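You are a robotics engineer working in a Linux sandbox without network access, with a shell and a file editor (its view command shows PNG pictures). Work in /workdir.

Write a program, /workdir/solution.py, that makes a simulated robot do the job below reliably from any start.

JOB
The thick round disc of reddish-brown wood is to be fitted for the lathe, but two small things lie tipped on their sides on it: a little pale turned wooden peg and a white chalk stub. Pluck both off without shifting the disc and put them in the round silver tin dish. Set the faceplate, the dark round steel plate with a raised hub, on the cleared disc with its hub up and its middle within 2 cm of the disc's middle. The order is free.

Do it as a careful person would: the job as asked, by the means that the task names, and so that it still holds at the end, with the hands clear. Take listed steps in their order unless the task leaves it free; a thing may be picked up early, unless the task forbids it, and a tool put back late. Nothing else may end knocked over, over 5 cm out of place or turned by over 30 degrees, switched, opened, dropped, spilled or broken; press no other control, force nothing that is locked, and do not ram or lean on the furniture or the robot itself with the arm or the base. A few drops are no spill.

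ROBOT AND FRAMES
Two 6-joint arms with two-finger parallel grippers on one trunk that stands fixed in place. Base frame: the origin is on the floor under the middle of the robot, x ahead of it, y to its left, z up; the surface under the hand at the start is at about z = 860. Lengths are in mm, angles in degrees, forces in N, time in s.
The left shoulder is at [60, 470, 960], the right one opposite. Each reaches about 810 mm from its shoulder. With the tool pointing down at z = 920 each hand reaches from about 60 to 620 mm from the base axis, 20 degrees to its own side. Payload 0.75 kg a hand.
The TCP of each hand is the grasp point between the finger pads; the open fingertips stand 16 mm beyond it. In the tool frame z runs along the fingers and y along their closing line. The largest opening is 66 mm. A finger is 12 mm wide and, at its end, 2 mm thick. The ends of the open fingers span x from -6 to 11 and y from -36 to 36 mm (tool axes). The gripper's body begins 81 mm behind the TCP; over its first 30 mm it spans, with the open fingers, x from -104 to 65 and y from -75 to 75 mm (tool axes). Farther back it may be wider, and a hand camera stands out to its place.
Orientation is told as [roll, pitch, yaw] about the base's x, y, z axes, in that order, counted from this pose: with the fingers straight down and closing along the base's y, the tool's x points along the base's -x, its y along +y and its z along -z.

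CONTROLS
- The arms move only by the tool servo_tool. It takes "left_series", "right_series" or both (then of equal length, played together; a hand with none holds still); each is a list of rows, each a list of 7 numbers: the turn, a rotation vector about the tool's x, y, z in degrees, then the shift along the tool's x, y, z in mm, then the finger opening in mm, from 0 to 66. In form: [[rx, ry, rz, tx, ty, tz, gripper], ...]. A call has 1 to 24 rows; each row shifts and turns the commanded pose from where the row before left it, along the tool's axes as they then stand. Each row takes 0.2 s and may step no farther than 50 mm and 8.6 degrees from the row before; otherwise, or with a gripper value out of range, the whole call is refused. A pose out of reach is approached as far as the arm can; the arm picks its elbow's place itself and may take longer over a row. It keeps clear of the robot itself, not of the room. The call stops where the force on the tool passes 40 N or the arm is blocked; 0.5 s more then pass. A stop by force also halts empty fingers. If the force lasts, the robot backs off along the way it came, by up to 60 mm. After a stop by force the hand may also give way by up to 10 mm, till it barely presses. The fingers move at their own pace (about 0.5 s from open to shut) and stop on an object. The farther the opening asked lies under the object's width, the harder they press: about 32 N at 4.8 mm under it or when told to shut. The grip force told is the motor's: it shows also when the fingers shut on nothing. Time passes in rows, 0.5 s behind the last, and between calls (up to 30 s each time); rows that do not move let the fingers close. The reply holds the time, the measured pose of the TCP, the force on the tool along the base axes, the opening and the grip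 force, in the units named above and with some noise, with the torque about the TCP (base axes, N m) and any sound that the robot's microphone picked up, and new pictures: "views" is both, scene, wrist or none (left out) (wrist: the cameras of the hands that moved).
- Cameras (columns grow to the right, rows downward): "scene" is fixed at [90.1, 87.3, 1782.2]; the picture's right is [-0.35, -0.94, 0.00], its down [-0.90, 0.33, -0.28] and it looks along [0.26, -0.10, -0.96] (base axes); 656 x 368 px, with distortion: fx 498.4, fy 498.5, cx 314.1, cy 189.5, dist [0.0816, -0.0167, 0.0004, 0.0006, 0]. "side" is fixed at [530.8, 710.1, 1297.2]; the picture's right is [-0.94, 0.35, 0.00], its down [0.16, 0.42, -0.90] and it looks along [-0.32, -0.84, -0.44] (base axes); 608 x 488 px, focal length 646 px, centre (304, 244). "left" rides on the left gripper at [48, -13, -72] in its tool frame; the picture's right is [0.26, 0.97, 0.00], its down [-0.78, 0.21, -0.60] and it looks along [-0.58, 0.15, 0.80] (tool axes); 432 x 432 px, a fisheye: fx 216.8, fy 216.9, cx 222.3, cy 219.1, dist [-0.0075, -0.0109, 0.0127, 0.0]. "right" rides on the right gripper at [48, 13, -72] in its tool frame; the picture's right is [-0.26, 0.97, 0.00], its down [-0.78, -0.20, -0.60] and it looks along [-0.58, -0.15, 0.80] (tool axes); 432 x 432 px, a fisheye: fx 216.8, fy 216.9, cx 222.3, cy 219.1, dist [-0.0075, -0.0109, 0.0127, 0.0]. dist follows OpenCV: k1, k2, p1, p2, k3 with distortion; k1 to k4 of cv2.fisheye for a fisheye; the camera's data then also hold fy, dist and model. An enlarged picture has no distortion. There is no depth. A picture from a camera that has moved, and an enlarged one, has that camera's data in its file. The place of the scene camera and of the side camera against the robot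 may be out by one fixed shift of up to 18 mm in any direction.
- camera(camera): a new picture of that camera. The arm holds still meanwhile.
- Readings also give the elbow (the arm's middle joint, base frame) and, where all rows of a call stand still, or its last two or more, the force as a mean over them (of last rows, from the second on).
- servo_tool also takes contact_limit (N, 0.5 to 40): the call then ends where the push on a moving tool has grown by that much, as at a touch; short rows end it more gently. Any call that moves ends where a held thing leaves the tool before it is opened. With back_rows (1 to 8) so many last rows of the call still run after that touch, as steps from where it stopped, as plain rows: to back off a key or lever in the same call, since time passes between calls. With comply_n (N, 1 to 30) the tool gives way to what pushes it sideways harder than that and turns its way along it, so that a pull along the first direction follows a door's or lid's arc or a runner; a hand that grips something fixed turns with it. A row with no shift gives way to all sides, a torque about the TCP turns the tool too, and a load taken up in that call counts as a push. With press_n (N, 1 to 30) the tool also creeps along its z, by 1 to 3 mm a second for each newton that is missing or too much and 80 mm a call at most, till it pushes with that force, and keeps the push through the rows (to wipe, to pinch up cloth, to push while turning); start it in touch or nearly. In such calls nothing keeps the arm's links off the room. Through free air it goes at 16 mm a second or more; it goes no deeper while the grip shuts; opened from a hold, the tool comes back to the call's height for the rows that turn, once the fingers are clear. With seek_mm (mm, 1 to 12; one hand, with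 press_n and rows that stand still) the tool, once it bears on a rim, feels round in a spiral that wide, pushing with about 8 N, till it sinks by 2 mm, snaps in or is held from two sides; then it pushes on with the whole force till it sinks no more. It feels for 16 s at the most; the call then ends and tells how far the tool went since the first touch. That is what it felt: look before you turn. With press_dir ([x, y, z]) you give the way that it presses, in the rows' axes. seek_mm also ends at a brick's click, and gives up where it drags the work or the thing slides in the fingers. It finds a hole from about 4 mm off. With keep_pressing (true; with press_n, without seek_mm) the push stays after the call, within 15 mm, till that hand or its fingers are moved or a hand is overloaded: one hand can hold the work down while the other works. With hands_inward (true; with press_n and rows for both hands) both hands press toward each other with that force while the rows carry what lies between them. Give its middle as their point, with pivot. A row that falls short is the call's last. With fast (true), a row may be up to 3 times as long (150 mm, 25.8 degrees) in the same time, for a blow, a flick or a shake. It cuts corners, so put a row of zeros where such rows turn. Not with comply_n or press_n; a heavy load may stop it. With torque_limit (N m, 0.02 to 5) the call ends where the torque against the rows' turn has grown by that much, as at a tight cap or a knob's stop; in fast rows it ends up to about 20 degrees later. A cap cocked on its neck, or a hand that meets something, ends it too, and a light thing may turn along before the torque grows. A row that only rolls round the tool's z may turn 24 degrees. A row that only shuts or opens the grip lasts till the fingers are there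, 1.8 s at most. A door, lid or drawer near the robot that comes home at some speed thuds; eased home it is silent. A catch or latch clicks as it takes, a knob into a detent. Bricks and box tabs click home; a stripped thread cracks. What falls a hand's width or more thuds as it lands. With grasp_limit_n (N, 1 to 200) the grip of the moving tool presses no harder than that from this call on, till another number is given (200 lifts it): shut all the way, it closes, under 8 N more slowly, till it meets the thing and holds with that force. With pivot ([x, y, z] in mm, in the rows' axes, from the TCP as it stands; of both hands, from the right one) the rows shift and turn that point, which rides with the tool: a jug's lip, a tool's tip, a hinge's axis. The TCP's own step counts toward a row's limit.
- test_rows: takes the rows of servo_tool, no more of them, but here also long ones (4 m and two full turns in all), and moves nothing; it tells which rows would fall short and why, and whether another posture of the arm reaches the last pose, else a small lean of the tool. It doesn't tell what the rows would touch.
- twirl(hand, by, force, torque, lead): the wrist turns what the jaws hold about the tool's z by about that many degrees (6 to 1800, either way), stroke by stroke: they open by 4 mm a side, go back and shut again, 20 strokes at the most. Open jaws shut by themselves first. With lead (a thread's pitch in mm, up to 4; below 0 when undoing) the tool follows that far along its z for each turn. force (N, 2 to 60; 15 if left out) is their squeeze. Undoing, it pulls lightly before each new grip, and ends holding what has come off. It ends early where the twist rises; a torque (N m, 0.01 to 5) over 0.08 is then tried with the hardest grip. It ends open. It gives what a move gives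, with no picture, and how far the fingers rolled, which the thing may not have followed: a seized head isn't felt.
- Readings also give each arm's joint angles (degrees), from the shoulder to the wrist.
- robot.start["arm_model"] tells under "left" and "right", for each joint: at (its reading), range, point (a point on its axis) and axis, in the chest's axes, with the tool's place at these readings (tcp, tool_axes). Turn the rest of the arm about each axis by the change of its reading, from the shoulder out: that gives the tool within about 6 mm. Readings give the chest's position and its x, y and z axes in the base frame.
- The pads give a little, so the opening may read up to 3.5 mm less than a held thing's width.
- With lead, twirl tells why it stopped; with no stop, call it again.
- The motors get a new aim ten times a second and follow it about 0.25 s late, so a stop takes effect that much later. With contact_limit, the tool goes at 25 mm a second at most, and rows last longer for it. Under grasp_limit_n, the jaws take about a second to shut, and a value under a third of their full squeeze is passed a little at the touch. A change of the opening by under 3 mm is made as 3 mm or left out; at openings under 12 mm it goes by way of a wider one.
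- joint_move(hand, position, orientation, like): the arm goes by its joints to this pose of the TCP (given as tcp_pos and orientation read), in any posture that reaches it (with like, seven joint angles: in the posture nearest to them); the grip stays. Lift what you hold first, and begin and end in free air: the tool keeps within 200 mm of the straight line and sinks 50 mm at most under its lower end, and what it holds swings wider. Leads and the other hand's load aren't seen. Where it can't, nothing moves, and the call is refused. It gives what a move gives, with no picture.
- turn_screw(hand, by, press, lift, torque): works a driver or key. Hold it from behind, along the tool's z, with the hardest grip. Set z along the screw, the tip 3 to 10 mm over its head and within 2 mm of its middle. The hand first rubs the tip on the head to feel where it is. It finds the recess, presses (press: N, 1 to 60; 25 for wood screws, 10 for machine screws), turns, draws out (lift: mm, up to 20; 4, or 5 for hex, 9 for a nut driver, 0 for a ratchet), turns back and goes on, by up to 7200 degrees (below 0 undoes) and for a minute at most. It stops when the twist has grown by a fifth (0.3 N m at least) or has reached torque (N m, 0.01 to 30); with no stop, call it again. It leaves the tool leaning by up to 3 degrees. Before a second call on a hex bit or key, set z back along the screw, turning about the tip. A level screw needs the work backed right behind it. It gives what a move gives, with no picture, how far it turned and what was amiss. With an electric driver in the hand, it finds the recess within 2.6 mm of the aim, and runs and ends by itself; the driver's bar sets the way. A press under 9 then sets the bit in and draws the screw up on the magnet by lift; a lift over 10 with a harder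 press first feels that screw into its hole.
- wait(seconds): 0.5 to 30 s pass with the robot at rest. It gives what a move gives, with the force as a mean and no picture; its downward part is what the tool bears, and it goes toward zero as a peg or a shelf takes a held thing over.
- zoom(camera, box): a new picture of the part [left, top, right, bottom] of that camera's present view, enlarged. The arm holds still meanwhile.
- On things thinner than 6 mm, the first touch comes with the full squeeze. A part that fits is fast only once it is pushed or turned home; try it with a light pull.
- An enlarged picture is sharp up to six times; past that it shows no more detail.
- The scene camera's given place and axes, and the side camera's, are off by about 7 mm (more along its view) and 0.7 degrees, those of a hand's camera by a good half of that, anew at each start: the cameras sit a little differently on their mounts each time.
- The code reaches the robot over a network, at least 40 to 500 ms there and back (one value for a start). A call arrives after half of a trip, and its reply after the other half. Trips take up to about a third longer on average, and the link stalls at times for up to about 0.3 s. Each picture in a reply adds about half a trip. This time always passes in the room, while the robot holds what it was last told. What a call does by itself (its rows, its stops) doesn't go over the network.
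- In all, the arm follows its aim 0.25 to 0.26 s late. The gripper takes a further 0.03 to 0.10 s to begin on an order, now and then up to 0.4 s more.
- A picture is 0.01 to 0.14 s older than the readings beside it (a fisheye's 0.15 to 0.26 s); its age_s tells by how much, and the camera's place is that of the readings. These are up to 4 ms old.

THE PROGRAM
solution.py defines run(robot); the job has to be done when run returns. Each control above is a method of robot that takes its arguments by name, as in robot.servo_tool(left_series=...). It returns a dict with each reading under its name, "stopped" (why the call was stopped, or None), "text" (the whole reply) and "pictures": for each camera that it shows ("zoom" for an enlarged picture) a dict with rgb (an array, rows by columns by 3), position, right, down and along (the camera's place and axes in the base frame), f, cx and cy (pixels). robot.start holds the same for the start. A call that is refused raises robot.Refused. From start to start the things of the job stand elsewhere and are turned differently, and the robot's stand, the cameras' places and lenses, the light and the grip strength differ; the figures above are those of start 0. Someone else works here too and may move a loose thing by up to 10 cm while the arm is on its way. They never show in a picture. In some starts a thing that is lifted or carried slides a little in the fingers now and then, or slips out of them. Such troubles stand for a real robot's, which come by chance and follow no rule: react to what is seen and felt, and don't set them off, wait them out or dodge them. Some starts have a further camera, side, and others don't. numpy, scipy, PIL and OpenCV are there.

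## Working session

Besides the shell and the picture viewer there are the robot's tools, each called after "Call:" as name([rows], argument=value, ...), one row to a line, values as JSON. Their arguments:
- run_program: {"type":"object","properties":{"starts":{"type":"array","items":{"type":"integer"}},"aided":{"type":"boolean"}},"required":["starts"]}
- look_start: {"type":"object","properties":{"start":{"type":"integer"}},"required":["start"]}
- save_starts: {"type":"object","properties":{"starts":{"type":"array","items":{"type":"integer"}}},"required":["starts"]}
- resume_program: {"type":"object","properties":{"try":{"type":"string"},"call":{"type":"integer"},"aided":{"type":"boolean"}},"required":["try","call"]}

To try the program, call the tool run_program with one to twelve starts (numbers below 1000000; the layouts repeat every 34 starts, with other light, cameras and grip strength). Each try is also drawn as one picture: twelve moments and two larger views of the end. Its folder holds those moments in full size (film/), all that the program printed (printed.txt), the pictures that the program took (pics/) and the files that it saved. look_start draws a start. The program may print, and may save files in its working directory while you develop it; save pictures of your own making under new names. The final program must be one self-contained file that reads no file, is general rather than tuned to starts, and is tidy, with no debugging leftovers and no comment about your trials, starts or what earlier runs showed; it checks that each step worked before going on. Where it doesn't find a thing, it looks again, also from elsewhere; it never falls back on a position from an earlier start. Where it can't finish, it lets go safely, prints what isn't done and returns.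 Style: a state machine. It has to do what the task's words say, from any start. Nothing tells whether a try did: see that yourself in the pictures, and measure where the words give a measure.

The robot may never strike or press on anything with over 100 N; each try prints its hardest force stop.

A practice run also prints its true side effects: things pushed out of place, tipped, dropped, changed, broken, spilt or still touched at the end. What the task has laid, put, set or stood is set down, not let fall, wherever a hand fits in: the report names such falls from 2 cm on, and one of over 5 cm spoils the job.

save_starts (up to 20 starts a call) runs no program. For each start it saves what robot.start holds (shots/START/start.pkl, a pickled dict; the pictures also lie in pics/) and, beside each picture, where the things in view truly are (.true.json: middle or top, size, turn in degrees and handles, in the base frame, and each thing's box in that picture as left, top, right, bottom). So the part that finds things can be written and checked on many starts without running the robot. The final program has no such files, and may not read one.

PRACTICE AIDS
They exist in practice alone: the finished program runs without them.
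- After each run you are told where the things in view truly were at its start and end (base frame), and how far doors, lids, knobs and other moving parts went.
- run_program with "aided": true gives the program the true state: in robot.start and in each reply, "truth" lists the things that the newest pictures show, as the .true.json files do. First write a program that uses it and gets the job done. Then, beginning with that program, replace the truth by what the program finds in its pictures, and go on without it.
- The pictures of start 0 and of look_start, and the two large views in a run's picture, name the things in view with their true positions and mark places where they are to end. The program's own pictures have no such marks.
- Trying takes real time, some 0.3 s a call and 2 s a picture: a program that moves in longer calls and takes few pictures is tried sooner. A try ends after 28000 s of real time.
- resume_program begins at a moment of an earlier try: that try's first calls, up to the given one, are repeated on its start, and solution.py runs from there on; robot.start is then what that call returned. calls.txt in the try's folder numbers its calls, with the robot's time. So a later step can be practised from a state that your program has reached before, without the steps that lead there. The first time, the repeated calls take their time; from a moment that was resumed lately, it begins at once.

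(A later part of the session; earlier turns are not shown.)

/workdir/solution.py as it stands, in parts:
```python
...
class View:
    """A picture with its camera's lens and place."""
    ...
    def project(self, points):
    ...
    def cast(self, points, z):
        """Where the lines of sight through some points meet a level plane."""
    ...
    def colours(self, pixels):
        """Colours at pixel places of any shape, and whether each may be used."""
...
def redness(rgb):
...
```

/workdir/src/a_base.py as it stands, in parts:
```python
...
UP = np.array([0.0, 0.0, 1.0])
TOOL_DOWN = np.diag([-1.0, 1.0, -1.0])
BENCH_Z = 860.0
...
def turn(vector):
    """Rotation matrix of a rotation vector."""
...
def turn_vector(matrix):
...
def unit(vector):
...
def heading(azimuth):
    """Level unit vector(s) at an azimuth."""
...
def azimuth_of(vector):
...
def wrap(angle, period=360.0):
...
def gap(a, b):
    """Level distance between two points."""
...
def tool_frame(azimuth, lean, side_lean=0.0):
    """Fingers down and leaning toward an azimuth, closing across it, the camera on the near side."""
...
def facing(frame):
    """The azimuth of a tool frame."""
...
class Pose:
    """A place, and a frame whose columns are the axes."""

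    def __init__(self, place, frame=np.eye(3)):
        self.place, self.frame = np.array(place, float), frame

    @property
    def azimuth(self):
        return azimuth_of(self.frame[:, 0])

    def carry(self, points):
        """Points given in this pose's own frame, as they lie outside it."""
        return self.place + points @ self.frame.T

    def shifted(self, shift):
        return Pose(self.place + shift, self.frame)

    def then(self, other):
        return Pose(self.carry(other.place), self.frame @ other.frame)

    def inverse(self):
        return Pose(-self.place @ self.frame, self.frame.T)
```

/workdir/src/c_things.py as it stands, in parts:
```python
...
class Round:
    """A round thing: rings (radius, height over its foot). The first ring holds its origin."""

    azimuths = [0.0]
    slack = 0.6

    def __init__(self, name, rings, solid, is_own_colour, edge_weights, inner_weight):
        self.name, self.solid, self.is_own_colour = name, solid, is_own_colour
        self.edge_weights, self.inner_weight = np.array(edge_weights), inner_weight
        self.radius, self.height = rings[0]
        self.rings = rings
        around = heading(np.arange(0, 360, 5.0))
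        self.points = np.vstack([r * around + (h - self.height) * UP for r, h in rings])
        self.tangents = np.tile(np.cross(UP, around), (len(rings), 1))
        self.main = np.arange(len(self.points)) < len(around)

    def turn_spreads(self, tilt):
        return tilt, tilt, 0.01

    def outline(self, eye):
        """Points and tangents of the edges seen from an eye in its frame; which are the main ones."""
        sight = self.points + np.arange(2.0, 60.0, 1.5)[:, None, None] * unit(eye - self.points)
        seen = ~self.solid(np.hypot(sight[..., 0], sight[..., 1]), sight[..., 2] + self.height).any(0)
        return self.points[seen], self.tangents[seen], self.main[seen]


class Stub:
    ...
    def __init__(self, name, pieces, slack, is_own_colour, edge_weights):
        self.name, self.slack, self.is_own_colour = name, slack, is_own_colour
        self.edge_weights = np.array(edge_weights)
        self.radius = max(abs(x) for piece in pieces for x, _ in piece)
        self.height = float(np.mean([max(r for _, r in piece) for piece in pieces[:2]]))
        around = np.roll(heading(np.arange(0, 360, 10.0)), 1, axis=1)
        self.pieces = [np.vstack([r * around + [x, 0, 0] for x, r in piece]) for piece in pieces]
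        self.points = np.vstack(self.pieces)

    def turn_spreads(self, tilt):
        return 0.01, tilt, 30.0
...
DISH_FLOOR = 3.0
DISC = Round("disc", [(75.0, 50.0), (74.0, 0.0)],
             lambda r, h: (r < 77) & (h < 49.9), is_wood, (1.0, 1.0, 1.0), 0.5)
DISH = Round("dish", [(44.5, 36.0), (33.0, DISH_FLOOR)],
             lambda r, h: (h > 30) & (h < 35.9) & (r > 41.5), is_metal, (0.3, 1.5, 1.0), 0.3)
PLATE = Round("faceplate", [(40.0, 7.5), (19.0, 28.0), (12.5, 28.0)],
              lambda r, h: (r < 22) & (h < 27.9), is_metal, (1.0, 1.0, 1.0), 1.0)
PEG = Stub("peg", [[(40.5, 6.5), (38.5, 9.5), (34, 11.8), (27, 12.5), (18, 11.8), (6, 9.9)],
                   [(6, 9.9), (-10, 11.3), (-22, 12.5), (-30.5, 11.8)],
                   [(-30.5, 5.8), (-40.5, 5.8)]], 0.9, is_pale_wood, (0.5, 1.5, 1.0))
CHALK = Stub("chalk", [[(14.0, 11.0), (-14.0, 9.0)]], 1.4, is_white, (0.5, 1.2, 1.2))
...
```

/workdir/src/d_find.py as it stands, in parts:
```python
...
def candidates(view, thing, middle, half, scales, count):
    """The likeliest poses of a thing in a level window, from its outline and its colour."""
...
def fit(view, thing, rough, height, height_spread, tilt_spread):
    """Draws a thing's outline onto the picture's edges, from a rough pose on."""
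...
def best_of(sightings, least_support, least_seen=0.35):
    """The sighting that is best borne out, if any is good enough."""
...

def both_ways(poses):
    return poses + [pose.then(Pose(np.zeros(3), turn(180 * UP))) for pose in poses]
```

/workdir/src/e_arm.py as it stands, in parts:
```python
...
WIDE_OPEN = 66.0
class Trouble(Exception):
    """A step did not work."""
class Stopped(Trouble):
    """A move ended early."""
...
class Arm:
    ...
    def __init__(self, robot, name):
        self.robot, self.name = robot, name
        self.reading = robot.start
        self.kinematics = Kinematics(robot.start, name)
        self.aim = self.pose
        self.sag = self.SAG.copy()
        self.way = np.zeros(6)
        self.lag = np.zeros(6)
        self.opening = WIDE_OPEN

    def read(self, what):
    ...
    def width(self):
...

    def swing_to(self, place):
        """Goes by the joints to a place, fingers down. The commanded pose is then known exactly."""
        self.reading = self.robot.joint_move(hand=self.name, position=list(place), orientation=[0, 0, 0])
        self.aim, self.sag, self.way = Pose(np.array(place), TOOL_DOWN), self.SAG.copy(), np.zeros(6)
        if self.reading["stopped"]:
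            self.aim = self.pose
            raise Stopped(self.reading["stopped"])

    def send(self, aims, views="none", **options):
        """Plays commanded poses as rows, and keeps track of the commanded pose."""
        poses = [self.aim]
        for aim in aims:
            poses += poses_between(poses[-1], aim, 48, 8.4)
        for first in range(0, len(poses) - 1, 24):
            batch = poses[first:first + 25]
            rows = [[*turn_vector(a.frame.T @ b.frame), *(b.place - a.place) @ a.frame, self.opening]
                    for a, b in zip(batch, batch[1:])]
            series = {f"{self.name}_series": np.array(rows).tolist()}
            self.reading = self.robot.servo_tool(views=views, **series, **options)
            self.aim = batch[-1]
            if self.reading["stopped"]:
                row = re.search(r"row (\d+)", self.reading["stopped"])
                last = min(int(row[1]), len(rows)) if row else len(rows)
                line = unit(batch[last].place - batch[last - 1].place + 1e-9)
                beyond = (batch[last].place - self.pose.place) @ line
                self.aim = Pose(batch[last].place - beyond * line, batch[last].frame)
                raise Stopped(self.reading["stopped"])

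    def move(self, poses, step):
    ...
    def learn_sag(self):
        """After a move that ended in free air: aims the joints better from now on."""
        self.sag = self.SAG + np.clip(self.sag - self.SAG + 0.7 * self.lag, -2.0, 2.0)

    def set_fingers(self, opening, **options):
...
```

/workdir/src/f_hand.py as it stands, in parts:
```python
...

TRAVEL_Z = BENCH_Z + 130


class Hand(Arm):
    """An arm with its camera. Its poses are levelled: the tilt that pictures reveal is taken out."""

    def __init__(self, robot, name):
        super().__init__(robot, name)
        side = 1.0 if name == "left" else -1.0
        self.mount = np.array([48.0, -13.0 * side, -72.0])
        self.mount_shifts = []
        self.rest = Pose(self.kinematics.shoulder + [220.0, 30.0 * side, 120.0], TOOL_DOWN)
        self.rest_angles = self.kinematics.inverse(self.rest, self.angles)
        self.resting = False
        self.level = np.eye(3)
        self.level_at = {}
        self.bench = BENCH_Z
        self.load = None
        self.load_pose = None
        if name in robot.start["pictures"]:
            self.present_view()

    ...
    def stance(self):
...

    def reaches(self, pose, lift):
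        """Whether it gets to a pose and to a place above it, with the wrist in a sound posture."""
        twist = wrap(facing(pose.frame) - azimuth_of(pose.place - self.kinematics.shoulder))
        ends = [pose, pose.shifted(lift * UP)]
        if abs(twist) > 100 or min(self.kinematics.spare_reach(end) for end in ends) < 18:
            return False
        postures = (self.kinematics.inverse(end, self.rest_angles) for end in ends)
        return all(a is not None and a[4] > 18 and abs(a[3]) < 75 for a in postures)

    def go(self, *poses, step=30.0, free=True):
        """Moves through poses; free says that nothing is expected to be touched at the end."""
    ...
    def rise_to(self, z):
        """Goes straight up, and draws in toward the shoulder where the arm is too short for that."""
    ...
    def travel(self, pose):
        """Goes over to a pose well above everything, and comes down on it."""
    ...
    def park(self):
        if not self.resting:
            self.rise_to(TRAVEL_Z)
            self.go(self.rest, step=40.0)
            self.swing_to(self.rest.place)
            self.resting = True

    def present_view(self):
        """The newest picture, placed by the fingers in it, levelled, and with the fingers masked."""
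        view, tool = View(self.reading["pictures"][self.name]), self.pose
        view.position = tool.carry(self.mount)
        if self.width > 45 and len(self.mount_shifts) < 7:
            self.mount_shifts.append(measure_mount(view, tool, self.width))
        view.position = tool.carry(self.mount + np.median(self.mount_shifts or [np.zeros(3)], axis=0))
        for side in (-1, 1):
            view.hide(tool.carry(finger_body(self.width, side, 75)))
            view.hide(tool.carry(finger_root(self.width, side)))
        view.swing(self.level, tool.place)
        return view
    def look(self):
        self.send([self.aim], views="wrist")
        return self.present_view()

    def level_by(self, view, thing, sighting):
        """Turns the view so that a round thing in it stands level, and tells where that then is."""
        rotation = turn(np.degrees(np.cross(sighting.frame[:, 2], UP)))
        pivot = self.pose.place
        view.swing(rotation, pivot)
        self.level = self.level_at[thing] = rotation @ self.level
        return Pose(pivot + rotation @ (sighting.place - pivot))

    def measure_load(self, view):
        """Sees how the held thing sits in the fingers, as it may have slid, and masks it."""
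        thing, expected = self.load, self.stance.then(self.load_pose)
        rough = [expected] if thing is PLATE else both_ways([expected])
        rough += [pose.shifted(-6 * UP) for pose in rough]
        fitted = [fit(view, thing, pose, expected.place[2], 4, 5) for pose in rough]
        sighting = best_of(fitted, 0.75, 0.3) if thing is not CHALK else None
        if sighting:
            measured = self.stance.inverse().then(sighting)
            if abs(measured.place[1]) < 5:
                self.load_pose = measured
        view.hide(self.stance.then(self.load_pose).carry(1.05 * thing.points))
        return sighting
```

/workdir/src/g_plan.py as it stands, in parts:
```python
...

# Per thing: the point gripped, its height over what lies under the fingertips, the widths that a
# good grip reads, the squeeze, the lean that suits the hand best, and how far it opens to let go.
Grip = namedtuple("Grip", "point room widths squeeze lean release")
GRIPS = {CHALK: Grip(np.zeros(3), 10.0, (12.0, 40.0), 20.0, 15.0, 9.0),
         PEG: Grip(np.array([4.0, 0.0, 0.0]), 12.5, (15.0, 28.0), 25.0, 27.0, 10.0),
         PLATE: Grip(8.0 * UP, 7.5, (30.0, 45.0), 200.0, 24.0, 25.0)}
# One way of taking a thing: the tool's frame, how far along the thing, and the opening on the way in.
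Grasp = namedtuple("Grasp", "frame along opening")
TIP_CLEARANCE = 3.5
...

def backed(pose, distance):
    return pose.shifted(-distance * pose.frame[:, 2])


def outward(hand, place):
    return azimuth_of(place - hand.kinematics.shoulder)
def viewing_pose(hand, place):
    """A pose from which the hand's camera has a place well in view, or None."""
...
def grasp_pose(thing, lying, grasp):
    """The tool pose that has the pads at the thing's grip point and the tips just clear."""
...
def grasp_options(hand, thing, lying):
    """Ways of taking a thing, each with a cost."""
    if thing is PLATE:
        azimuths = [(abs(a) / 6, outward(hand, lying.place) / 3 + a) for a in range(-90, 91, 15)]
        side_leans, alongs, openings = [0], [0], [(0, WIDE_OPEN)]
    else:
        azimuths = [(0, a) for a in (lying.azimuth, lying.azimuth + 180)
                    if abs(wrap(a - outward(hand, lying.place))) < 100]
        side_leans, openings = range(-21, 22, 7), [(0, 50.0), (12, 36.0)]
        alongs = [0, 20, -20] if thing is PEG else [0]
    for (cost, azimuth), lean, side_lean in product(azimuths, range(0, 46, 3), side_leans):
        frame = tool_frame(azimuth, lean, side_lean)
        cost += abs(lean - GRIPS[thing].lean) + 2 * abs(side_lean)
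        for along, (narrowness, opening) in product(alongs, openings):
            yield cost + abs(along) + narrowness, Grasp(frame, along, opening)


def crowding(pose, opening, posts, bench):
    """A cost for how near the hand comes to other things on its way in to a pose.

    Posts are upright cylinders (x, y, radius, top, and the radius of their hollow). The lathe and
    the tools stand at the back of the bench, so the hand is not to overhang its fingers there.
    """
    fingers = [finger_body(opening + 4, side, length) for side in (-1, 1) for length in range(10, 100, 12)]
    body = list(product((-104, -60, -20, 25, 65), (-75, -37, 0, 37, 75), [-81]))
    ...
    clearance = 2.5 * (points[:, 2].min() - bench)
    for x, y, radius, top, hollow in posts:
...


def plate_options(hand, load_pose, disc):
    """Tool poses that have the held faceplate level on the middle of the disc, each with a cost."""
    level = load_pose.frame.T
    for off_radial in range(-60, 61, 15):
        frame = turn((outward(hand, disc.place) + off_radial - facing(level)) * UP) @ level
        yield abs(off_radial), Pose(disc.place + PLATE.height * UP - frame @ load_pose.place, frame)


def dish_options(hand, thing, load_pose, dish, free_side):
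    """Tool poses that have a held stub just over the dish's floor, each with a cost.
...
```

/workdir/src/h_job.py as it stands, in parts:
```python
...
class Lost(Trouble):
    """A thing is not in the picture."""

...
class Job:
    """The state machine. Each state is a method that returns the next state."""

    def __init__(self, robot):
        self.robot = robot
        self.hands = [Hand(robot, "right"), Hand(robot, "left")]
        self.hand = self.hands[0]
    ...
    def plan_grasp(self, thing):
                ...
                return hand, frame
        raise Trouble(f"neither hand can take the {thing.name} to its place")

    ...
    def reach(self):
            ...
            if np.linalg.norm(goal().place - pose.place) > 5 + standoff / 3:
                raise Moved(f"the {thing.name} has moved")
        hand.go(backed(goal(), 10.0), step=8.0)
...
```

View /workdir/dev/m.png

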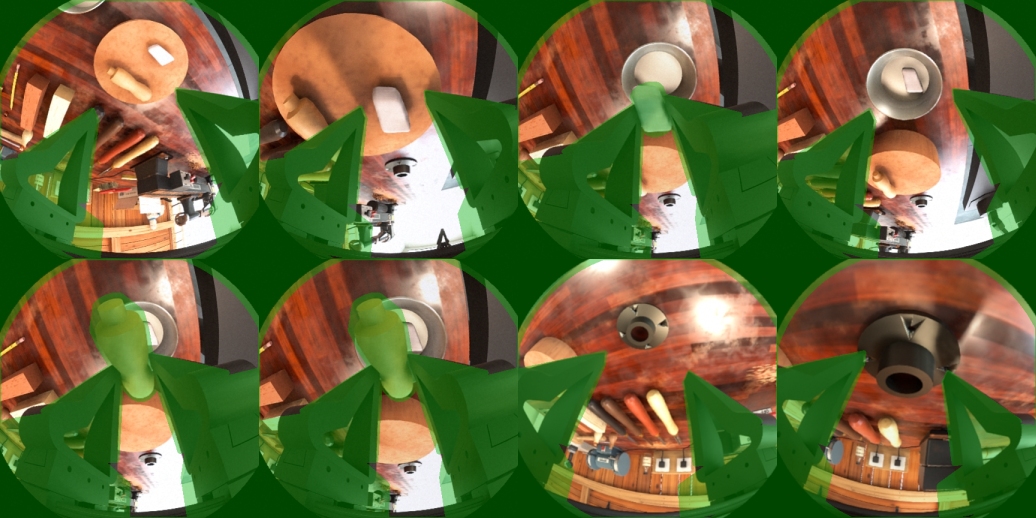

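```bash
cd /workdir && python3 - <<'EOF'
def sub(f,a,b):
    s=open(f).read(); assert s.count(a)==1,(f,a,s.count(a)); open(f,'w').write(s.replace(a,b))
f='src/c_things.py'
sub(f,'''    """A round thing: rings (radius, height over its foot). The first ring holds its origin."""
''','''    """A round thing: rings (radius, height over its foot). The first ring holds its origin.

    Each thing also has posts, the upright cylinders that hold it: (x, radius, top, hollow radius).
    """
''')
sub(f,'edge_weights, inner_weight):','edge_weights, inner_weight, hollow=0.0):')
sub(f,'''        self.rings = rings
''','''        self.posts = [(0.0, r + 1, h - self.height, hollow * (r > hollow)) for r, h in rings]
''')
sub(f,'''        self.points = np.vstack(self.pieces)
''','''        self.points = np.vstack(self.pieces)
        self.posts = [(x, r, r, 0.0) for piece in pieces for x, r in piece]
''')
sub(f,'(0.3, 1.5, 1.0), 0.3)','(0.3, 1.5, 1.0), 0.3, hollow=36.0)')
f='src/d_find.py'
sub(f,'''def both_ways(poses):
    return poses + [pose.then(Pose(np.zeros(3), turn(180 * UP))) for pose in poses]
''','''def bench_surrounds(view, thing, sighting):
    """Whether the bench's red wood shows round a sighting."""
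    outline = thing.outline((view.position - sighting.place) @ sighting.frame)[0]
    around, usable = view.colours(view.project(sighting.carry(outline + 5 * unit(outline))))
    return (usable & (redness(around) > 0.25)).mean() > 0.5


def both_ways(poses):
    return poses + [pose.turned(180 * UP) for pose in poses]
''')
sub('src/a_base.py','''    def then(self, other):''','''    def turned(self, vector):
        """Turned about its own axes."""
        return Pose(self.place, self.frame @ turn(vector))

    def then(self, other):''')
f='src/e_arm.py'
sub(f,'''    def swing_to(self, place):
        """Goes by the joints to a place, fingers down. The commanded pose is then known exactly."""
        self.reading = self.robot.joint_move(hand=self.name, position=list(place), orientation=[0, 0, 0])
        self.aim, self.sag, self.way = Pose(np.array(place), TOOL_DOWN), self.SAG.copy(), np.zeros(6)
        if self.reading["stopped"]:
            self.aim = self.pose
            raise Stopped(self.reading["stopped"])
''','''    def anchor(self):
        """In free air: commands the present aim outright, since rows only tell steps from it."""
        if self.anchored:
            return
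        orientation = Rotation.from_matrix(self.aim.frame @ TOOL_DOWN).as_euler("xyz", degrees=True)
        self.reading = self.robot.joint_move(hand=self.name, position=self.aim.place.tolist(),
                                             orientation=orientation.tolist(),
                                             like=self.read("joint angles").tolist())
        if self.reading["stopped"]:
            self.aim = self.pose
            raise Stopped(self.reading["stopped"])
        self.anchored = True
''')
sub(f,'''        self.aim = self.pose
        self.sag =''','''        self.aim, self.anchored = self.pose, False
        self.sag =''')
sub(f,'''batch[last].frame)
                raise''','''batch[last].frame)
                self.anchored = False
                raise''')
sub(f,'''        self.sag = self.SAG + np.clip(self.sag - self.SAG + 0.7 * self.lag, -2.0, 2.0)
''','''        if self.anchored:
            self.sag = self.SAG + np.clip(self.sag - self.SAG + 0.7 * self.lag, -2.0, 2.0)
''')
f='src/f_hand.py'
sub(f,'''            self.go(self.rest, step=40.0)
            self.swing_to(self.rest.place)
            self.resting = True
''','''            self.go(self.rest, step=40.0)
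            self.anchor()
            self.resting = True

    def withdraw(self, release):
        """Lets go, opening by so much at first, and backs out along the fingers."""
        self.load = None
        if self.opening == 0:
            self.set_fingers(self.width + release)
        if self.pose.place[2] < TRAVEL_Z - 20:
            self.go(backed(self.stance, 45.0), step=8.0)
            self.opening = WIDE_OPEN
            self.go(backed(self.stance, 35.0))
        self.opening = WIDE_OPEN
''')
sub(f,'''TRAVEL_Z = BENCH_Z + 130

''','''TRAVEL_Z = BENCH_Z + 130


def backed(pose, distance):
    return pose.shifted(-distance * pose.frame[:, 2])

''')
sub(f,'''        self.level_at = {}
        self.bench = BENCH_Z
''','''        self.bench = BENCH_Z
        self.measured_at = {}
''')
sub(f,'''    def reaches(self''','''    @property
    def holds(self):
        return self.load is not None and self.width > 5

    def reaches(self''')
sub(f,'''        self.level = self.level_at[thing] = rotation @ self.level
        return Pose(pivot + rotation @ (sighting.place - pivot))
''','''        place = pivot + rotation @ (sighting.place - pivot)
        self.level, self.bench = self.measured_at[thing] = rotation @ self.level, place[2] - thing.height
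        return Pose(place)

    def recall(self, thing):
        """Takes up the tilt and the bench's height that were last measured at a thing."""
        self.level, self.bench = self.measured_at.get(thing, (self.level, self.bench))
''')
sub(f,'''        self.send([self.aim], views="wrist")
        return self.present_view()
''','''        self.send([self.aim], views="wrist")
        view = self.present_view()
        if self.holds:
            self.measure_load(view)
        return view
''')
sub(f,'''        rough = [expected] if thing is PLATE else both_ways([expected])
        rough += [pose.shifted(-6 * UP) for pose in rough]
        fitted = [fit(view, thing, pose, expected.place[2], 4, 5) for pose in rough]
        sighting = best_of(fitted, 0.75, 0.3) if thing is not CHALK else None
''','''        rough = {PLATE: [expected], PEG: both_ways([expected]), CHALK: []}[thing]
        rough += [pose.shifted(-6 * UP) for pose in rough]
        sighting = best_of([fit(view, thing, pose, expected.place[2], 4, 5) for pose in rough], 0.75, 0.3)
''')
f='src/g_plan.py'
sub(f,'''def backed(pose, distance):
    return pose.shifted(-distance * pose.frame[:, 2])


''','')
sub(f,'''    """Tool poses that have the held faceplate level on the middle of the disc, each with a cost."""
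    level = load_pose.frame.T
    for off_radial in range(-60, 61, 15):
        frame = turn((outward(hand, disc.place) + off_radial - facing(level)) * UP) @ level
        yield abs(off_radial), Pose(disc.place + PLATE.height * UP - frame @ load_pose.place, frame)
''','''    """Tool poses that have the held faceplate on the middle of the disc, each with a cost."""
    level = load_pose.frame.T
    for off_radial, tilt in product(range(-60, 61, 15), (0, 6, -6, 12, -12)):
        frame = turn((outward(hand, disc.place) + off_radial - facing(level)) * UP) @ level @ turn([0, tilt, 0])
        height = PLATE.height + PLATE.radius * np.sin(np.radians(abs(tilt)))
        yield abs(off_radial) + 15 * abs(tilt), Pose(disc.place + height * UP - frame @ load_pose.place, frame)
''')
sub(f,'''        cost += abs(lean - GRIPS[thing].lean) + 2 * abs(side_lean)
''','''        cost += abs(lean - GRIPS[thing].lean) + 2 * abs(side_lean)
''')
EOF
cat > src/h_scene.py <<'EOF'
# ---------------------------------------------------------------- where things are

GOALS = {CHALK: DISH, PEG: DISH, PLATE: DISC}


def origin_height(thing, base):
    """How high over the bench a thing's origin is when it lies on a base; None is the bench."""
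    if base is DISH:
        return DISH_FLOOR + thing.height + (12.0 if thing is PEG else 1.0)
    return thing.height + (base.height if base else 0.0)


class Scene:
    """Where each thing was last seen, what it lies on, and how far from that base's origin."""

    def __init__(self):
        self.known = {}
        self.lies_on = {CHALK: DISC, PEG: DISC, PLATE: None, DISC: None, DISH: None}
        self.offset = {}

    def place_of(self, thing):
        """Where a thing or its base was last seen, or None."""
        pose = self.known.get(thing) or self.known.get(self.lies_on[thing])
        return pose.place if pose else None

    def expect(self, thing, base, pose):
        """Notes where a thing should be that has yet to be seen there."""
        self.known[thing], self.lies_on[thing] = pose, base
        self.offset.pop(thing, None)

    def is_placed(self, thing):
        """Whether a thing was seen where the job wants it."""
        if self.lies_on[thing] is not GOALS[thing] or thing not in self.offset:
            return False
        x, y, z = self.offset[thing]
        return np.hypot(x, y) < 12 if thing is PLATE else np.hypot(x, y) < 32 and z < 2

    def free_side(self, thing):
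        """The level direction in which the dish has room for a stub, or None if it is empty."""
        other = PEG if thing is CHALK else CHALK
        if self.lies_on[other] is DISH and other in self.offset:
            across = heading(self.known[other].azimuth + 90) if other is PEG else self.offset[other]
            return -heading(azimuth_of(across)) * (1.0 if across @ self.offset[other] > 0 else -1.0)
        return None

    def posts(self, hand, thing):
        """Upright cylinders that hold all the other things, for judging how near a hand comes."""
        posts = []
        for other, pose in self.known.items():
            if other is not thing:
                z = hand.bench + origin_height(other, self.lies_on[other])
                for along, radius, top, hollow in other.posts:
                    x, y, rise = along * pose.frame[:, 0]
                    posts.append((pose.place[0] + x, pose.place[1] + y, radius, z + rise + top, hollow))
        return posts

    def highest_top(self, thing):
        """How high over the bench the other things stand."""
        return max(origin_height(other, base) + other.points[:, 2].max()
                   for other, base in self.lies_on.items() if other is not thing)

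    def is_mistaken(self, thing, place):
        """Dish and faceplate look alike: whether the other of the two is known to be there."""
        rival = self.known.get({DISH: PLATE, PLATE: DISH}.get(thing))
        return rival is not None and gap(rival.place, place) < 45

    def sight_from_afar(self, robot, camera, view, thing):
        """Looks for a round thing in a fixed camera's picture, and makes sure by enlarging it."""
        z = BENCH_Z + thing.height
        rough = candidates(view, thing, np.array([400.0, 30.0, z]), (260, 500), [1.0], 5)
        fitted = [fit(view, thing, pose, z, 5, 0.3) for pose in rough]
        fitted = [s for s in fitted if s and not self.is_mistaken(thing, s.place)]
        for sighting in sorted(fitted, key=lambda s: -s.support)[:3]:
            pixels = view.project(sighting.carry(1.5 * thing.points))
            box = np.clip([pixels.min(0), pixels.max(0)], 0, view.rgb.shape[1::-1]).astype(int)
            close = View(robot.zoom(camera=camera, box=box.ravel().tolist())["pictures"]["zoom"])
            sure = best_of([fit(close, thing, sighting, z, 8, 1.0)], 0.6)
            if sure:
                self.known[thing] = Pose(close.cast(sure.place, z))
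                return

    def sight_standing(self, hand, view, thing, around):
        """Looks for a round thing on the bench around a place, and levels hand and view by it."""
        middle = np.r_[around[:2], hand.bench + thing.height]
        familiar = thing in hand.measured_at
        rough = [Pose(middle)] + candidates(view, thing, middle, 120, np.arange(0.85, 1.16, 0.03), 3)
        fitted = [fit(view, thing, pose, middle[2], *((4, 1.5) if familiar else (12, 3))) for pose in rough]
        fitted = [s for s in fitted if s and not self.is_mistaken(thing, s.place)]
        unmoved = [s for s in fitted if familiar and gap(s.place, self.known[thing].place) < 10]
        sighting = best_of(unmoved, 0.75) or best_of(fitted, 0.64) or best_of(unmoved, 0.55, 0.2)
        if sighting:
            self.expect(thing, None, hand.level_by(view, thing, sighting))
        return sighting

    def match_lying(self, hand, view, thing, base, around):
        """The best match for a thing on a base, or for a stub on the bench around a place."""
        middle = np.r_[around[:2], hand.bench + origin_height(thing, base)]
        radius = base.radius - 5 if base else 140.0
        rough = candidates(view, thing, middle, radius, [1.0, 1.12] if base is DISH else [1.0], 4)
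        if thing in self.known and self.lies_on[thing] is base:
            last = self.known[thing]
            rough.append(Pose(np.r_[last.place[:2], middle[2]], turn(last.azimuth * UP)))
        if thing is not PLATE:
            rough = both_ways(rough)
        spreads = (0.5, 0.5) if base is DISC else (2, 1)
        if thing is PEG and base is DISH:
            rough, spreads = [pose.turned([0, slope, 0]) for pose in rough for slope in (-22, 0, 22)], (6, 10)
        fitted = [fit(view, thing, pose, middle[2], *spreads) for pose in rough]
        fitted = [s for s in fitted if s and gap(s.place, middle) < radius + 5]
        if base:
            return best_of(fitted, 0.62, 0.5)
        return best_of([s for s in fitted if bench_surrounds(view, thing, s)], 0.68, 0.6)

    def note(self, thing, base, sighting):
        sloping = thing is PEG and base is DISH
        self.expect(thing, base, Pose(sighting.place, sighting.frame if sloping else turn(sighting.azimuth * UP)))
        if base:
            self.offset[thing] = sighting.place - self.known[base].place

    def sight_bases_near(self, hand, view, thing, place):
        """Measures the things near a place on which a thing may lie, and tells which were seen."""
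        near = [base for base in ((DISC,) if thing is PLATE else (DISH, DISC))
                if base in self.known and gap(self.known[base].place, place) < base.radius + 110]
        near.sort(key=lambda base: base.radius - gap(self.known[base].place, place))
        return [base for base in near if self.sight_standing(hand, view, base, self.known[base].place)]

    def track(self, hand, view, thing):
        """Looks for a thing near where it was, on the same base. Tells whether it was seen."""
        base, around = self.lies_on[thing], self.place_of(thing)
        if base:
            if not self.sight_standing(hand, view, base, self.known[base].place):
                return False
            around = self.known[base].place
        elif isinstance(thing, Round):
            return bool(self.sight_standing(hand, view, thing, around))
        else:
            self.sight_bases_near(hand, view, thing, around)
        sighting = self.match_lying(hand, view, thing, base, around)
        if sighting:
            self.note(thing, base, sighting)
        return bool(sighting)

    def spot(self, hand, view, thing, around):
        """Looks for a thing on the bench around a place and on all near it. Tells whether it was seen."""
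        bases = self.sight_bases_near(hand, view, thing, around) if thing in GOALS else []
        matches = {base: self.match_lying(hand, view, thing, base, self.known[base].place) for base in bases}
        if isinstance(thing, Stub):
            matches[None] = self.match_lying(hand, view, thing, None, around)
        found = [base for base, sighting in matches.items() if sighting]
        if found:
            base = max(found, key=lambda b: matches[b].support)
            self.note(thing, base, matches[base])
            return True
        return isinstance(thing, Round) and bool(self.sight_standing(hand, view, thing, around))


EOF
rm src/h_job.py; cat > src/i_job.py <<'EOF'
# ---------------------------------------------------------------- the job

MOST_TROUBLES = 10


class Lost(Trouble):
    """A thing is not in the picture."""

    def __init__(self, thing):
        super().__init__(f"the {thing.name} is not seen where it was expected")
        self.thing = thing


class Job:
    """The state machine. Each state is a method that returns the next state.

    survey, then for each thing: choose, find, reach, grasp, carry, lower, release, confirm; finish.
    Any trouble leads to recover, and from there to search, carry or find, or in the end to give_up.
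    """

    def __init__(self, robot):
        self.robot = robot
        self.scene = Scene()
        self.hands = [Hand(robot, "right"), Hand(robot, "left")]
        self.hand = self.hands[0]
        self.thing = None
        self.sought = None
        self.taken_at = None
        self.troubles = 0
        self.given_up = set()

    def run(self):
        state = self.survey
        while state:
            try:
                state = state()
            except (Trouble, self.robot.Refused) as trouble:
                print(f"In state {state.__name__}: {trouble}")
                if isinstance(trouble, Lost):
                    self.sought = trouble.thing
                self.troubles += 1
                state = self.recover if self.troubles < MOST_TROUBLES else self.give_up

    # ------------------------------------------------------------ helpers

    def nearest_hand(self, place):
        return min(self.hands, key=lambda hand: gap(hand.kinematics.shoulder, place))

    def use(self, hand):
        for other in self.hands:
            if other is not hand:
                other.park()
        self.hand = hand

    def check_load(self):
        if self.hand.load and not self.hand.holds:
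            raise Trouble(f"the {self.thing.name} has slipped out")

    def sight(self, thing, needed=True):
        """Takes a picture and notes where a thing now is. Tells how far that is from where it was."""
        before = self.scene.place_of(thing)
        view = self.hand.look()
        self.check_load()
        if not self.scene.track(self.hand, view, thing) and needed:
            raise Lost(thing)
        return gap(self.scene.place_of(thing), before)

    def expect_still(self, thing, tolerance, needed=True):
        if self.sight(thing, needed) > tolerance:
            raise Trouble(f"the {thing.name} has moved")

    def put_pose(self, hand, load_pose):
        """The best tool pose in reach for setting the held thing down at its goal, or None."""
        goal = self.scene.known[GOALS[self.thing]]
        if self.thing is PLATE:
            options = plate_options(hand, load_pose, goal)
        else:
            options = dish_options(hand, self.thing, load_pose, goal, self.scene.free_side(self.thing))
        return next((pose for _, pose in sorted(options, key=lambda o: o[0]) if hand.reaches(pose, 60.0)), None)

    def target(self):
        pose = self.put_pose(self.hand, self.hand.load_pose)
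        if not pose:
            raise Trouble(f"the {GOALS[self.thing].name} is out of reach")
        return pose

    def plan_grasp(self):
        """The hand and grasp that take the thing best and can also set it down."""
        thing, lying = self.thing, self.scene.known[self.thing]
        posts = self.scene.posts(self.hand, thing)
        options = [(cost + 15 * (hand is not self.hand), hand, grasp) for hand in self.hands
                   if viewing_pose(hand, self.scene.place_of(GOALS[thing]))
                   for cost, grasp in grasp_options(hand, thing, lying)]
        best, least = None, np.inf
        for cost, hand, grasp in sorted(options, key=lambda o: o[0]):
            if cost >= least:
                break
            pose = grasp_pose(thing, lying, grasp)
            cost += crowding(pose, grasp.opening, posts, self.hand.bench)
            if cost < least and hand.reaches(pose, 50.0) and self.put_pose(hand, pose.inverse().then(lying)):
                best, least = (hand, grasp), cost
        if not best:
            raise Trouble(f"neither hand can take the {thing.name} to its place")
        return best

    def carrying_height(self, pose):
        """The height of the tool at which, turned as in a pose, its load passes over all other things."""
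        below = (pose.then(self.hand.load_pose).carry(self.thing.points) - pose.place)[:, 2].min()
        return self.hand.bench + self.scene.highest_top(self.thing) + 25 - below

    def vantage_points(self):
        """Places to look at for the thing sought: where it was, round that, then all over the bench."""
        last = self.scene.place_of(self.sought)
        places = [np.array([x, y, 0.0]) for y in range(-400, 441, 140) for x in (310, 440)]
        places.sort(key=lambda p: (self.nearest_hand(p) is not self.hand, gap(p, self.hand.pose.place)))
        if last is not None:
            places = [last, *(last + 70 * heading(np.array([90.0, 0.0, -90.0, 180.0]))), *places]
        return [np.r_[np.clip(x, 280, 480), y, BENCH_Z + 30] for x, y, _ in places]

    # ------------------------------------------------------------ states

    def survey(self):
        """Clears the fixed cameras' view and finds the round things in it."""
        for hand in self.hands:
            hand.park()
        for camera in ("scene", "side"):
            missing = [thing for thing in (DISC, PLATE, DISH) if thing not in self.scene.known]
            if missing and camera in self.robot.start["pictures"]:
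                view = View(self.robot.camera(camera=camera)["pictures"][camera])
                for thing in missing:
                    self.scene.sight_from_afar(self.robot, camera, view, thing)
        return self.choose

    def choose(self):
        """Picks the next thing to move, and the hand for it."""
        scene = self.scene
        left = [thing for thing in GOALS if not scene.is_placed(thing) and thing not in self.given_up]
        if not left or left[0] is PLATE and DISC in (scene.lies_on[CHALK], scene.lies_on[PEG]):
            return self.finish
        if left[0] is not self.thing:
            self.thing, self.troubles = left[0], 0
        for needed in (GOALS[self.thing], scene.lies_on[self.thing] or self.thing):
            if needed not in scene.known:
                raise Lost(needed)
        self.use(self.nearest_hand((scene.place_of(self.thing) + scene.place_of(GOALS[self.thing])) / 2))
        return self.find

    def find(self):
        """Has the hand's camera look at the thing, and at its neighbour on the disc."""
        hand, scene, thing = self.hand, self.scene, self.thing
        pose = viewing_pose(hand, scene.place_of(thing))
        if not pose:
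            raise Lost(thing)
        hand.recall(scene.lies_on[thing] or thing)
        hand.travel(pose)
        view = hand.look()
        if thing is CHALK and scene.lies_on[PEG] is DISC:
            scene.track(hand, view, PEG)
        if not scene.track(hand, view, thing):
            raise Lost(thing)
        return self.choose if scene.is_placed(thing) else self.reach

    def reach(self):
        """Brings the open fingers round the thing, looking again on the way in."""
        thing, known = self.thing, self.scene.known
        hand, grasp = self.plan_grasp()
        if hand is not self.hand:
            self.use(hand)
            hand.travel(viewing_pose(hand, known[thing].place) or hand.rest)
            self.sight(thing)
        planned_for = known[thing].azimuth

        def goal():
            twist = 0.0 if thing is PLATE else wrap(known[thing].azimuth - planned_for, 180)
            if abs(twist) > 15:
                raise Trouble(f"the {thing.name} has turned")
            return grasp_pose(thing, known[thing], grasp._replace(frame=turn(twist * UP) @ grasp.frame))

        hand.opening = grasp.opening
        hand.travel(backed(goal(), 75.0))
        self.expect_still(thing, 25.0)
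        hand.go(backed(goal(), 32.0), step=12.0)
        self.expect_still(thing, 10.0)
        hand.go(backed(goal(), 10.0), step=8.0)
        hand.go(goal(), step=4.0, free=False)
        if hand.pose.place[2] > goal().place[2] + 8:
            raise Trouble(f"the fingers are blocked on their way round the {thing.name}")
        self.expect_still(thing, 10.0, needed=False)
        miss = goal().place - hand.pose.place
        if abs(miss[2]) > 3 or np.hypot(*miss[:2]) > 4:
            hand.go(goal(), step=3.0, free=False)
        return self.grasp

    def grasp(self):
        """Shuts the fingers and checks their width."""
        hand, thing, grip = self.hand, self.thing, GRIPS[self.thing]
        hand.set_fingers(0.0, grasp_limit_n=grip.squeeze)
        if not grip.widths[0] < hand.width < grip.widths[1]:
            raise Trouble(f"the fingers read {hand.width:.0f} mm, which is not the {thing.name}")
        held = hand.stance.inverse().then(self.scene.known[thing])
        hand.load, hand.load_pose = thing, held.shifted([0.0, -held.carry(grip.point)[1], 0.0])
        self.taken_at = hand.stance
        return self.carry

    def carry(self):
        """Lifts the thing and takes it over its goal."""
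        hand, goal = self.hand, GOALS[self.thing]
        hand.rise_to(self.carrying_height(hand.stance))
        self.check_load()
        hand.recall(goal)
        pose = self.target()
        hand.go(Pose(np.r_[pose.place[:2], self.carrying_height(pose)], pose.frame), step=20.0)
        self.expect_still(goal, 30.0)
        return self.lower

    def lower(self):
        """Sets the thing down, looking again on the way."""
        hand, grip, goal = self.hand, GRIPS[self.thing], GOALS[self.thing]
        hand.go(self.target().shifted(grip.hover * UP), step=10.0)
        self.expect_still(goal, 12.0)
        pose = self.target()
        hand.go(pose.shifted(12.0 * UP), step=8.0)
        hand.go(pose.shifted(-grip.press * UP), step=4.0, free=False)
        if hand.pose.place[2] > pose.place[2] + 12:
            raise Trouble(f"the {self.thing.name} is blocked on its way down")
        self.expect_still(goal, 12.0, needed=False)
        return self.release

    def release(self):
        hand, thing = self.hand, self.thing
        self.scene.expect(thing, GOALS[thing], hand.stance.then(hand.load_pose))
        hand.withdraw(GRIPS[thing].release)
        return self.confirm

    def confirm(self):
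        """Sees that the thing lies where the job wants it."""
        self.sight(self.thing)
        if not self.scene.is_placed(self.thing):
            raise Trouble(f"the {self.thing.name} does not lie well")
        return self.choose

    def recover(self):
        """Gets the hand clear, with its load if it still has it, and picks up the thread."""
        hand = self.hand
        hand.set_fingers(hand.opening)
        if hand.holds:
            hand.rise_to(self.carrying_height(hand.stance))
        else:
            if hand.load:
                self.sought = hand.load
                self.scene.expect(hand.load, None, hand.stance.then(hand.load_pose))
            hand.withdraw(10.0)
        hand.anchor()
        if self.sought:
            return self.search
        if not self.thing:
            return self.survey
        return self.carry if hand.load else self.choose

    def search(self):
        """Looks for a lost thing with the hands' cameras."""
        for place in self.vantage_points():
            hand = self.hand if self.hand.load else self.nearest_hand(place)
            pose = viewing_pose(hand, place)
            if pose:
                self.use(hand)
                hand.travel(pose)
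                view = hand.look()
                self.check_load()
                if self.scene.spot(hand, view, self.sought, place):
                    self.sought = None
                    return self.carry if hand.load else self.choose
        print(f"The {self.sought.name} is nowhere to be seen.")
        return self.give_up

    def give_up(self):
        """Puts a held thing back where it was taken, and leaves it at that."""
        hand = self.hand
        with suppress(Trouble, self.robot.Refused):
            if hand.holds:
                hand.travel(self.taken_at)
        with suppress(Trouble, self.robot.Refused):
            hand.withdraw(10.0)
        self.given_up.add(self.thing)
        self.sought = None
        return self.choose

    def finish(self):
        for hand in self.hands:
            with suppress(Trouble, self.robot.Refused):
                hand.park()
        for thing, goal in GOALS.items():
            if not self.scene.is_placed(thing):
                print(f"Not done: the {thing.name} was not seen in its place at the {goal.name}.")
        return None


def run(robot):
    Job(robot).run()
EOF
python3 - <<'EOF'
def sub(f,a,b):
    s=open(f).read(); assert s.count(a)==1,(f,a,s.count(a)); open(f,'w').write(s.replace(a,b))
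f='/workdir/src/g_plan.py'
s=open(f).read()
a=s.index('# Per thing:'); b=s.index('# One way of taking')
s=s[:a]+'''# Per thing: the point gripped, its height over what lies under the fingertips, the widths that a
# good grip reads, the squeeze, and the lean that suits the hand best. For setting it down: the height
# of the last look, how far it is pressed down, and how far the fingers open to let go.
Grip = namedtuple("Grip", "point room widths squeeze lean hover press release")
GRIPS = {CHALK: Grip(np.zeros(3), 10.0, (12.0, 40.0), 20.0, 15.0, 42.0, 0.0, 9.0),
         PEG: Grip(np.array([4.0, 0.0, 0.0]), 12.5, (15.0, 28.0), 25.0, 27.0, 42.0, 0.0, 10.0),
         PLATE: Grip(8.0 * UP, 7.5, (30.0, 45.0), 200.0, 24.0, 16.0, 4.0, 25.0)}
'''+s[b:]
a=s.index('    for (cost, azimuth), lean, side_lean in product'); b=s.index('def crowding')
s=s[:a]+'''    for (awkwardness, azimuth), lean, side_lean in product(azimuths, range(0, 46, 3), side_leans):
        frame = tool_frame(azimuth, lean, side_lean)
        cost = awkwardness + abs(lean - GRIPS[thing].lean) + 2 * abs(side_lean)
        for along, (narrowness, opening) in product(alongs, openings):
            yield cost + abs(along) + narrowness, Grasp(frame, along, opening)


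'''+s[b:]
open(f,'w').write(s)
EOF
cat > dev/x_wrap.py <<'EOF'


# ======== development logging only ========
import pickle, time, copy, traceback
np.set_printoptions(suppress=True,precision=1,linewidth=200)
_LOG=[]; _OUT=[]
_NAMES={'cherry bowl blank':'disc','tin dish':'dish','lathe faceplate':'faceplate','small turned peg':'peg','chalk stub':'chalk'}
_T={}
_print=print
def print(*a):
    _print(*[str(x)[:140] for x in a]); _OUT.append('!! '+' '.join(str(x) for x in a))
def _note(*a): _OUT.append('  '+' '.join(str(x) for x in a))
class _Robot:
    def __init__(s,r): s.r=r; s.start=r.start; s.Refused=r.Refused; s.n=0; s.see(r.start)
    def see(s,rep):
        for t in rep.get('truth') or []:
            n=_NAMES.get(t['name'])
            if n and 'centre' in t:
                c=np.array(t['centre'])
                if n in _T and np.linalg.norm(_T[n]-c)>2 and not (_JOB and _JOB[0].hand.load and _JOB[0].hand.load.name==n): _note('TRUE',n,_T[n],'->',c,t.get('yaw'))
                _T[n]=c
    def __getattr__(s,k):
        f=getattr(s.r,k)
        def g(**kw):
            rep=f(**kw); s.n+=1; s.see(rep)
            if rep.get('stopped'): _note('call',s.n,'STOP',rep['stopped'][:250])
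            for key in rep:
                if 'sound' in key and rep[key]: _note('call',s.n,'SOUND',rep[key])
            return rep
        return g
_JOB=[]
def _wrap(cls,name,after=None,before=None):
    f=getattr(cls,name)
    def g(self,*a,**k):
        if before: before(self,*a)
        r=f(self,*a,**k)
        if after: after(self,r,*a)
        return r
    g.__name__=name; setattr(cls,name,g)
def _look(h,v):
    if not _JOB: return
    j=_JOB[0]
    _LOG.append(dict(call=j.robot.n,hand=h.name,pic=h.reading['pictures'][h.name],position=v.position.copy(),axes=v.axes.copy(),usable=v.usable.copy(),stance=(h.stance.place,h.stance.frame),width=h.width,bench=h.bench,
        load=h.load and h.load.name,load_pose=h.load and (h.load_pose.place,h.load_pose.frame),known={t.name:(p.place,p.frame) for t,p in j.scene.known.items()},lies_on={t.name:b and b.name for t,b in j.scene.lies_on.items()},truth=h.reading.get('truth'),state=j.state_name))
_wrap(Hand,'present_view',_look)
def _ss(sc,s,h,v,t,*a):
    n=_JOB[0].robot.n
    if not s: return _note(n,'MISS',t.name)
    p=sc.known[t].place
    _note(n,'see',t.name,f'{s.support:.2f}/{s.seen:.2f}',p,'d',(p-_T[t.name])[:2] if t.name in _T else '',f'bench {h.bench:.1f} w {h.width:.1f}','lv',turn_vector(h.level)[:2])
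def _ml(sc,s,h,v,t,b,*a):
    n=_JOB[0].robot.n
    if not s: return _note(n,'MISS',t.name,'on',b and b.name)
    _note(n,'see',t.name,f'{s.support:.2f}/{s.seen:.2f}','on',b and b.name,s.place,'d',(s.place-_T[t.name])[:2] if t.name in _T else '',f'az {s.azimuth:.0f}','off',s.place-sc.known[b].place if b else '')
_wrap(Scene,'sight_standing',_ss); _wrap(Scene,'match_lying',_ml)
def _ld0(h,v): h._lp=h.load_pose
def _ld(h,s,v):
    if h.load is not CHALK: _note('load',s and f'{s.support:.2f}/{s.seen:.2f}','shift',h.load_pose.place-h._lp.place,'axis',(h.load_pose.frame[:,2 if h.load is PLATE else 0])*57.3,'was',(h._lp.frame[:,2 if h.load is PLATE else 0])*57.3)
_wrap(Hand,'measure_load',_ld,_ld0)
def _pg(j,r): g=r[1]; _note('plan',r[0].name,f'az {facing(g.frame):.0f} lean {np.degrees(np.arccos(-g.frame[2,2])):.0f} side {np.degrees(np.arcsin(g.frame[2,1])):.0f} along {g.along} open {g.opening}')
_wrap(Job,'plan_grasp',_pg)
def _go(h,r,*poses):
    if h._free is False: _note('miss',poses[-1].place-h.pose.place,'F',h.read('wrist_force'),f'az {facing(h.stance.frame):.0f} lean {np.degrees(np.arccos(-h.stance.frame[2,2])):.0f}')
_go0=Hand.go
def _go1(h,*p,**k):
    h._free=k.get('free',True); _go0(h,*p,**k); _go(h,None,*p)
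Hand.go=_go1
for _n in 'survey choose find search reach grasp carry lower release confirm recover give_up finish'.split():
    def _b(j,_n=_n): j.state_name=_n; _OUT.append(f"[{j.robot.n}] {_n} {j.thing and j.thing.name} {j.hand.name} t={j.hand.reading['clock']:.0f} w={j.hand.width:.1f}")
    if hasattr(Job,_n): _wrap(Job,_n,before=_b)
def run(robot):
    try:
        j=Job(_Robot(robot)); _JOB.append(j); j.run()
    except Exception:
        _OUT.append(traceback.format_exc()); raise
    finally:
        pickle.dump(_LOG,open('log.pkl','wb')); open('trace.txt','w').write('\n'.join(_OUT)+'\n')
EOF
sh dev/build.sh dev; python3 -m pyflakes solution.py 2>/dev/null | head
```

```text
(no output)
```

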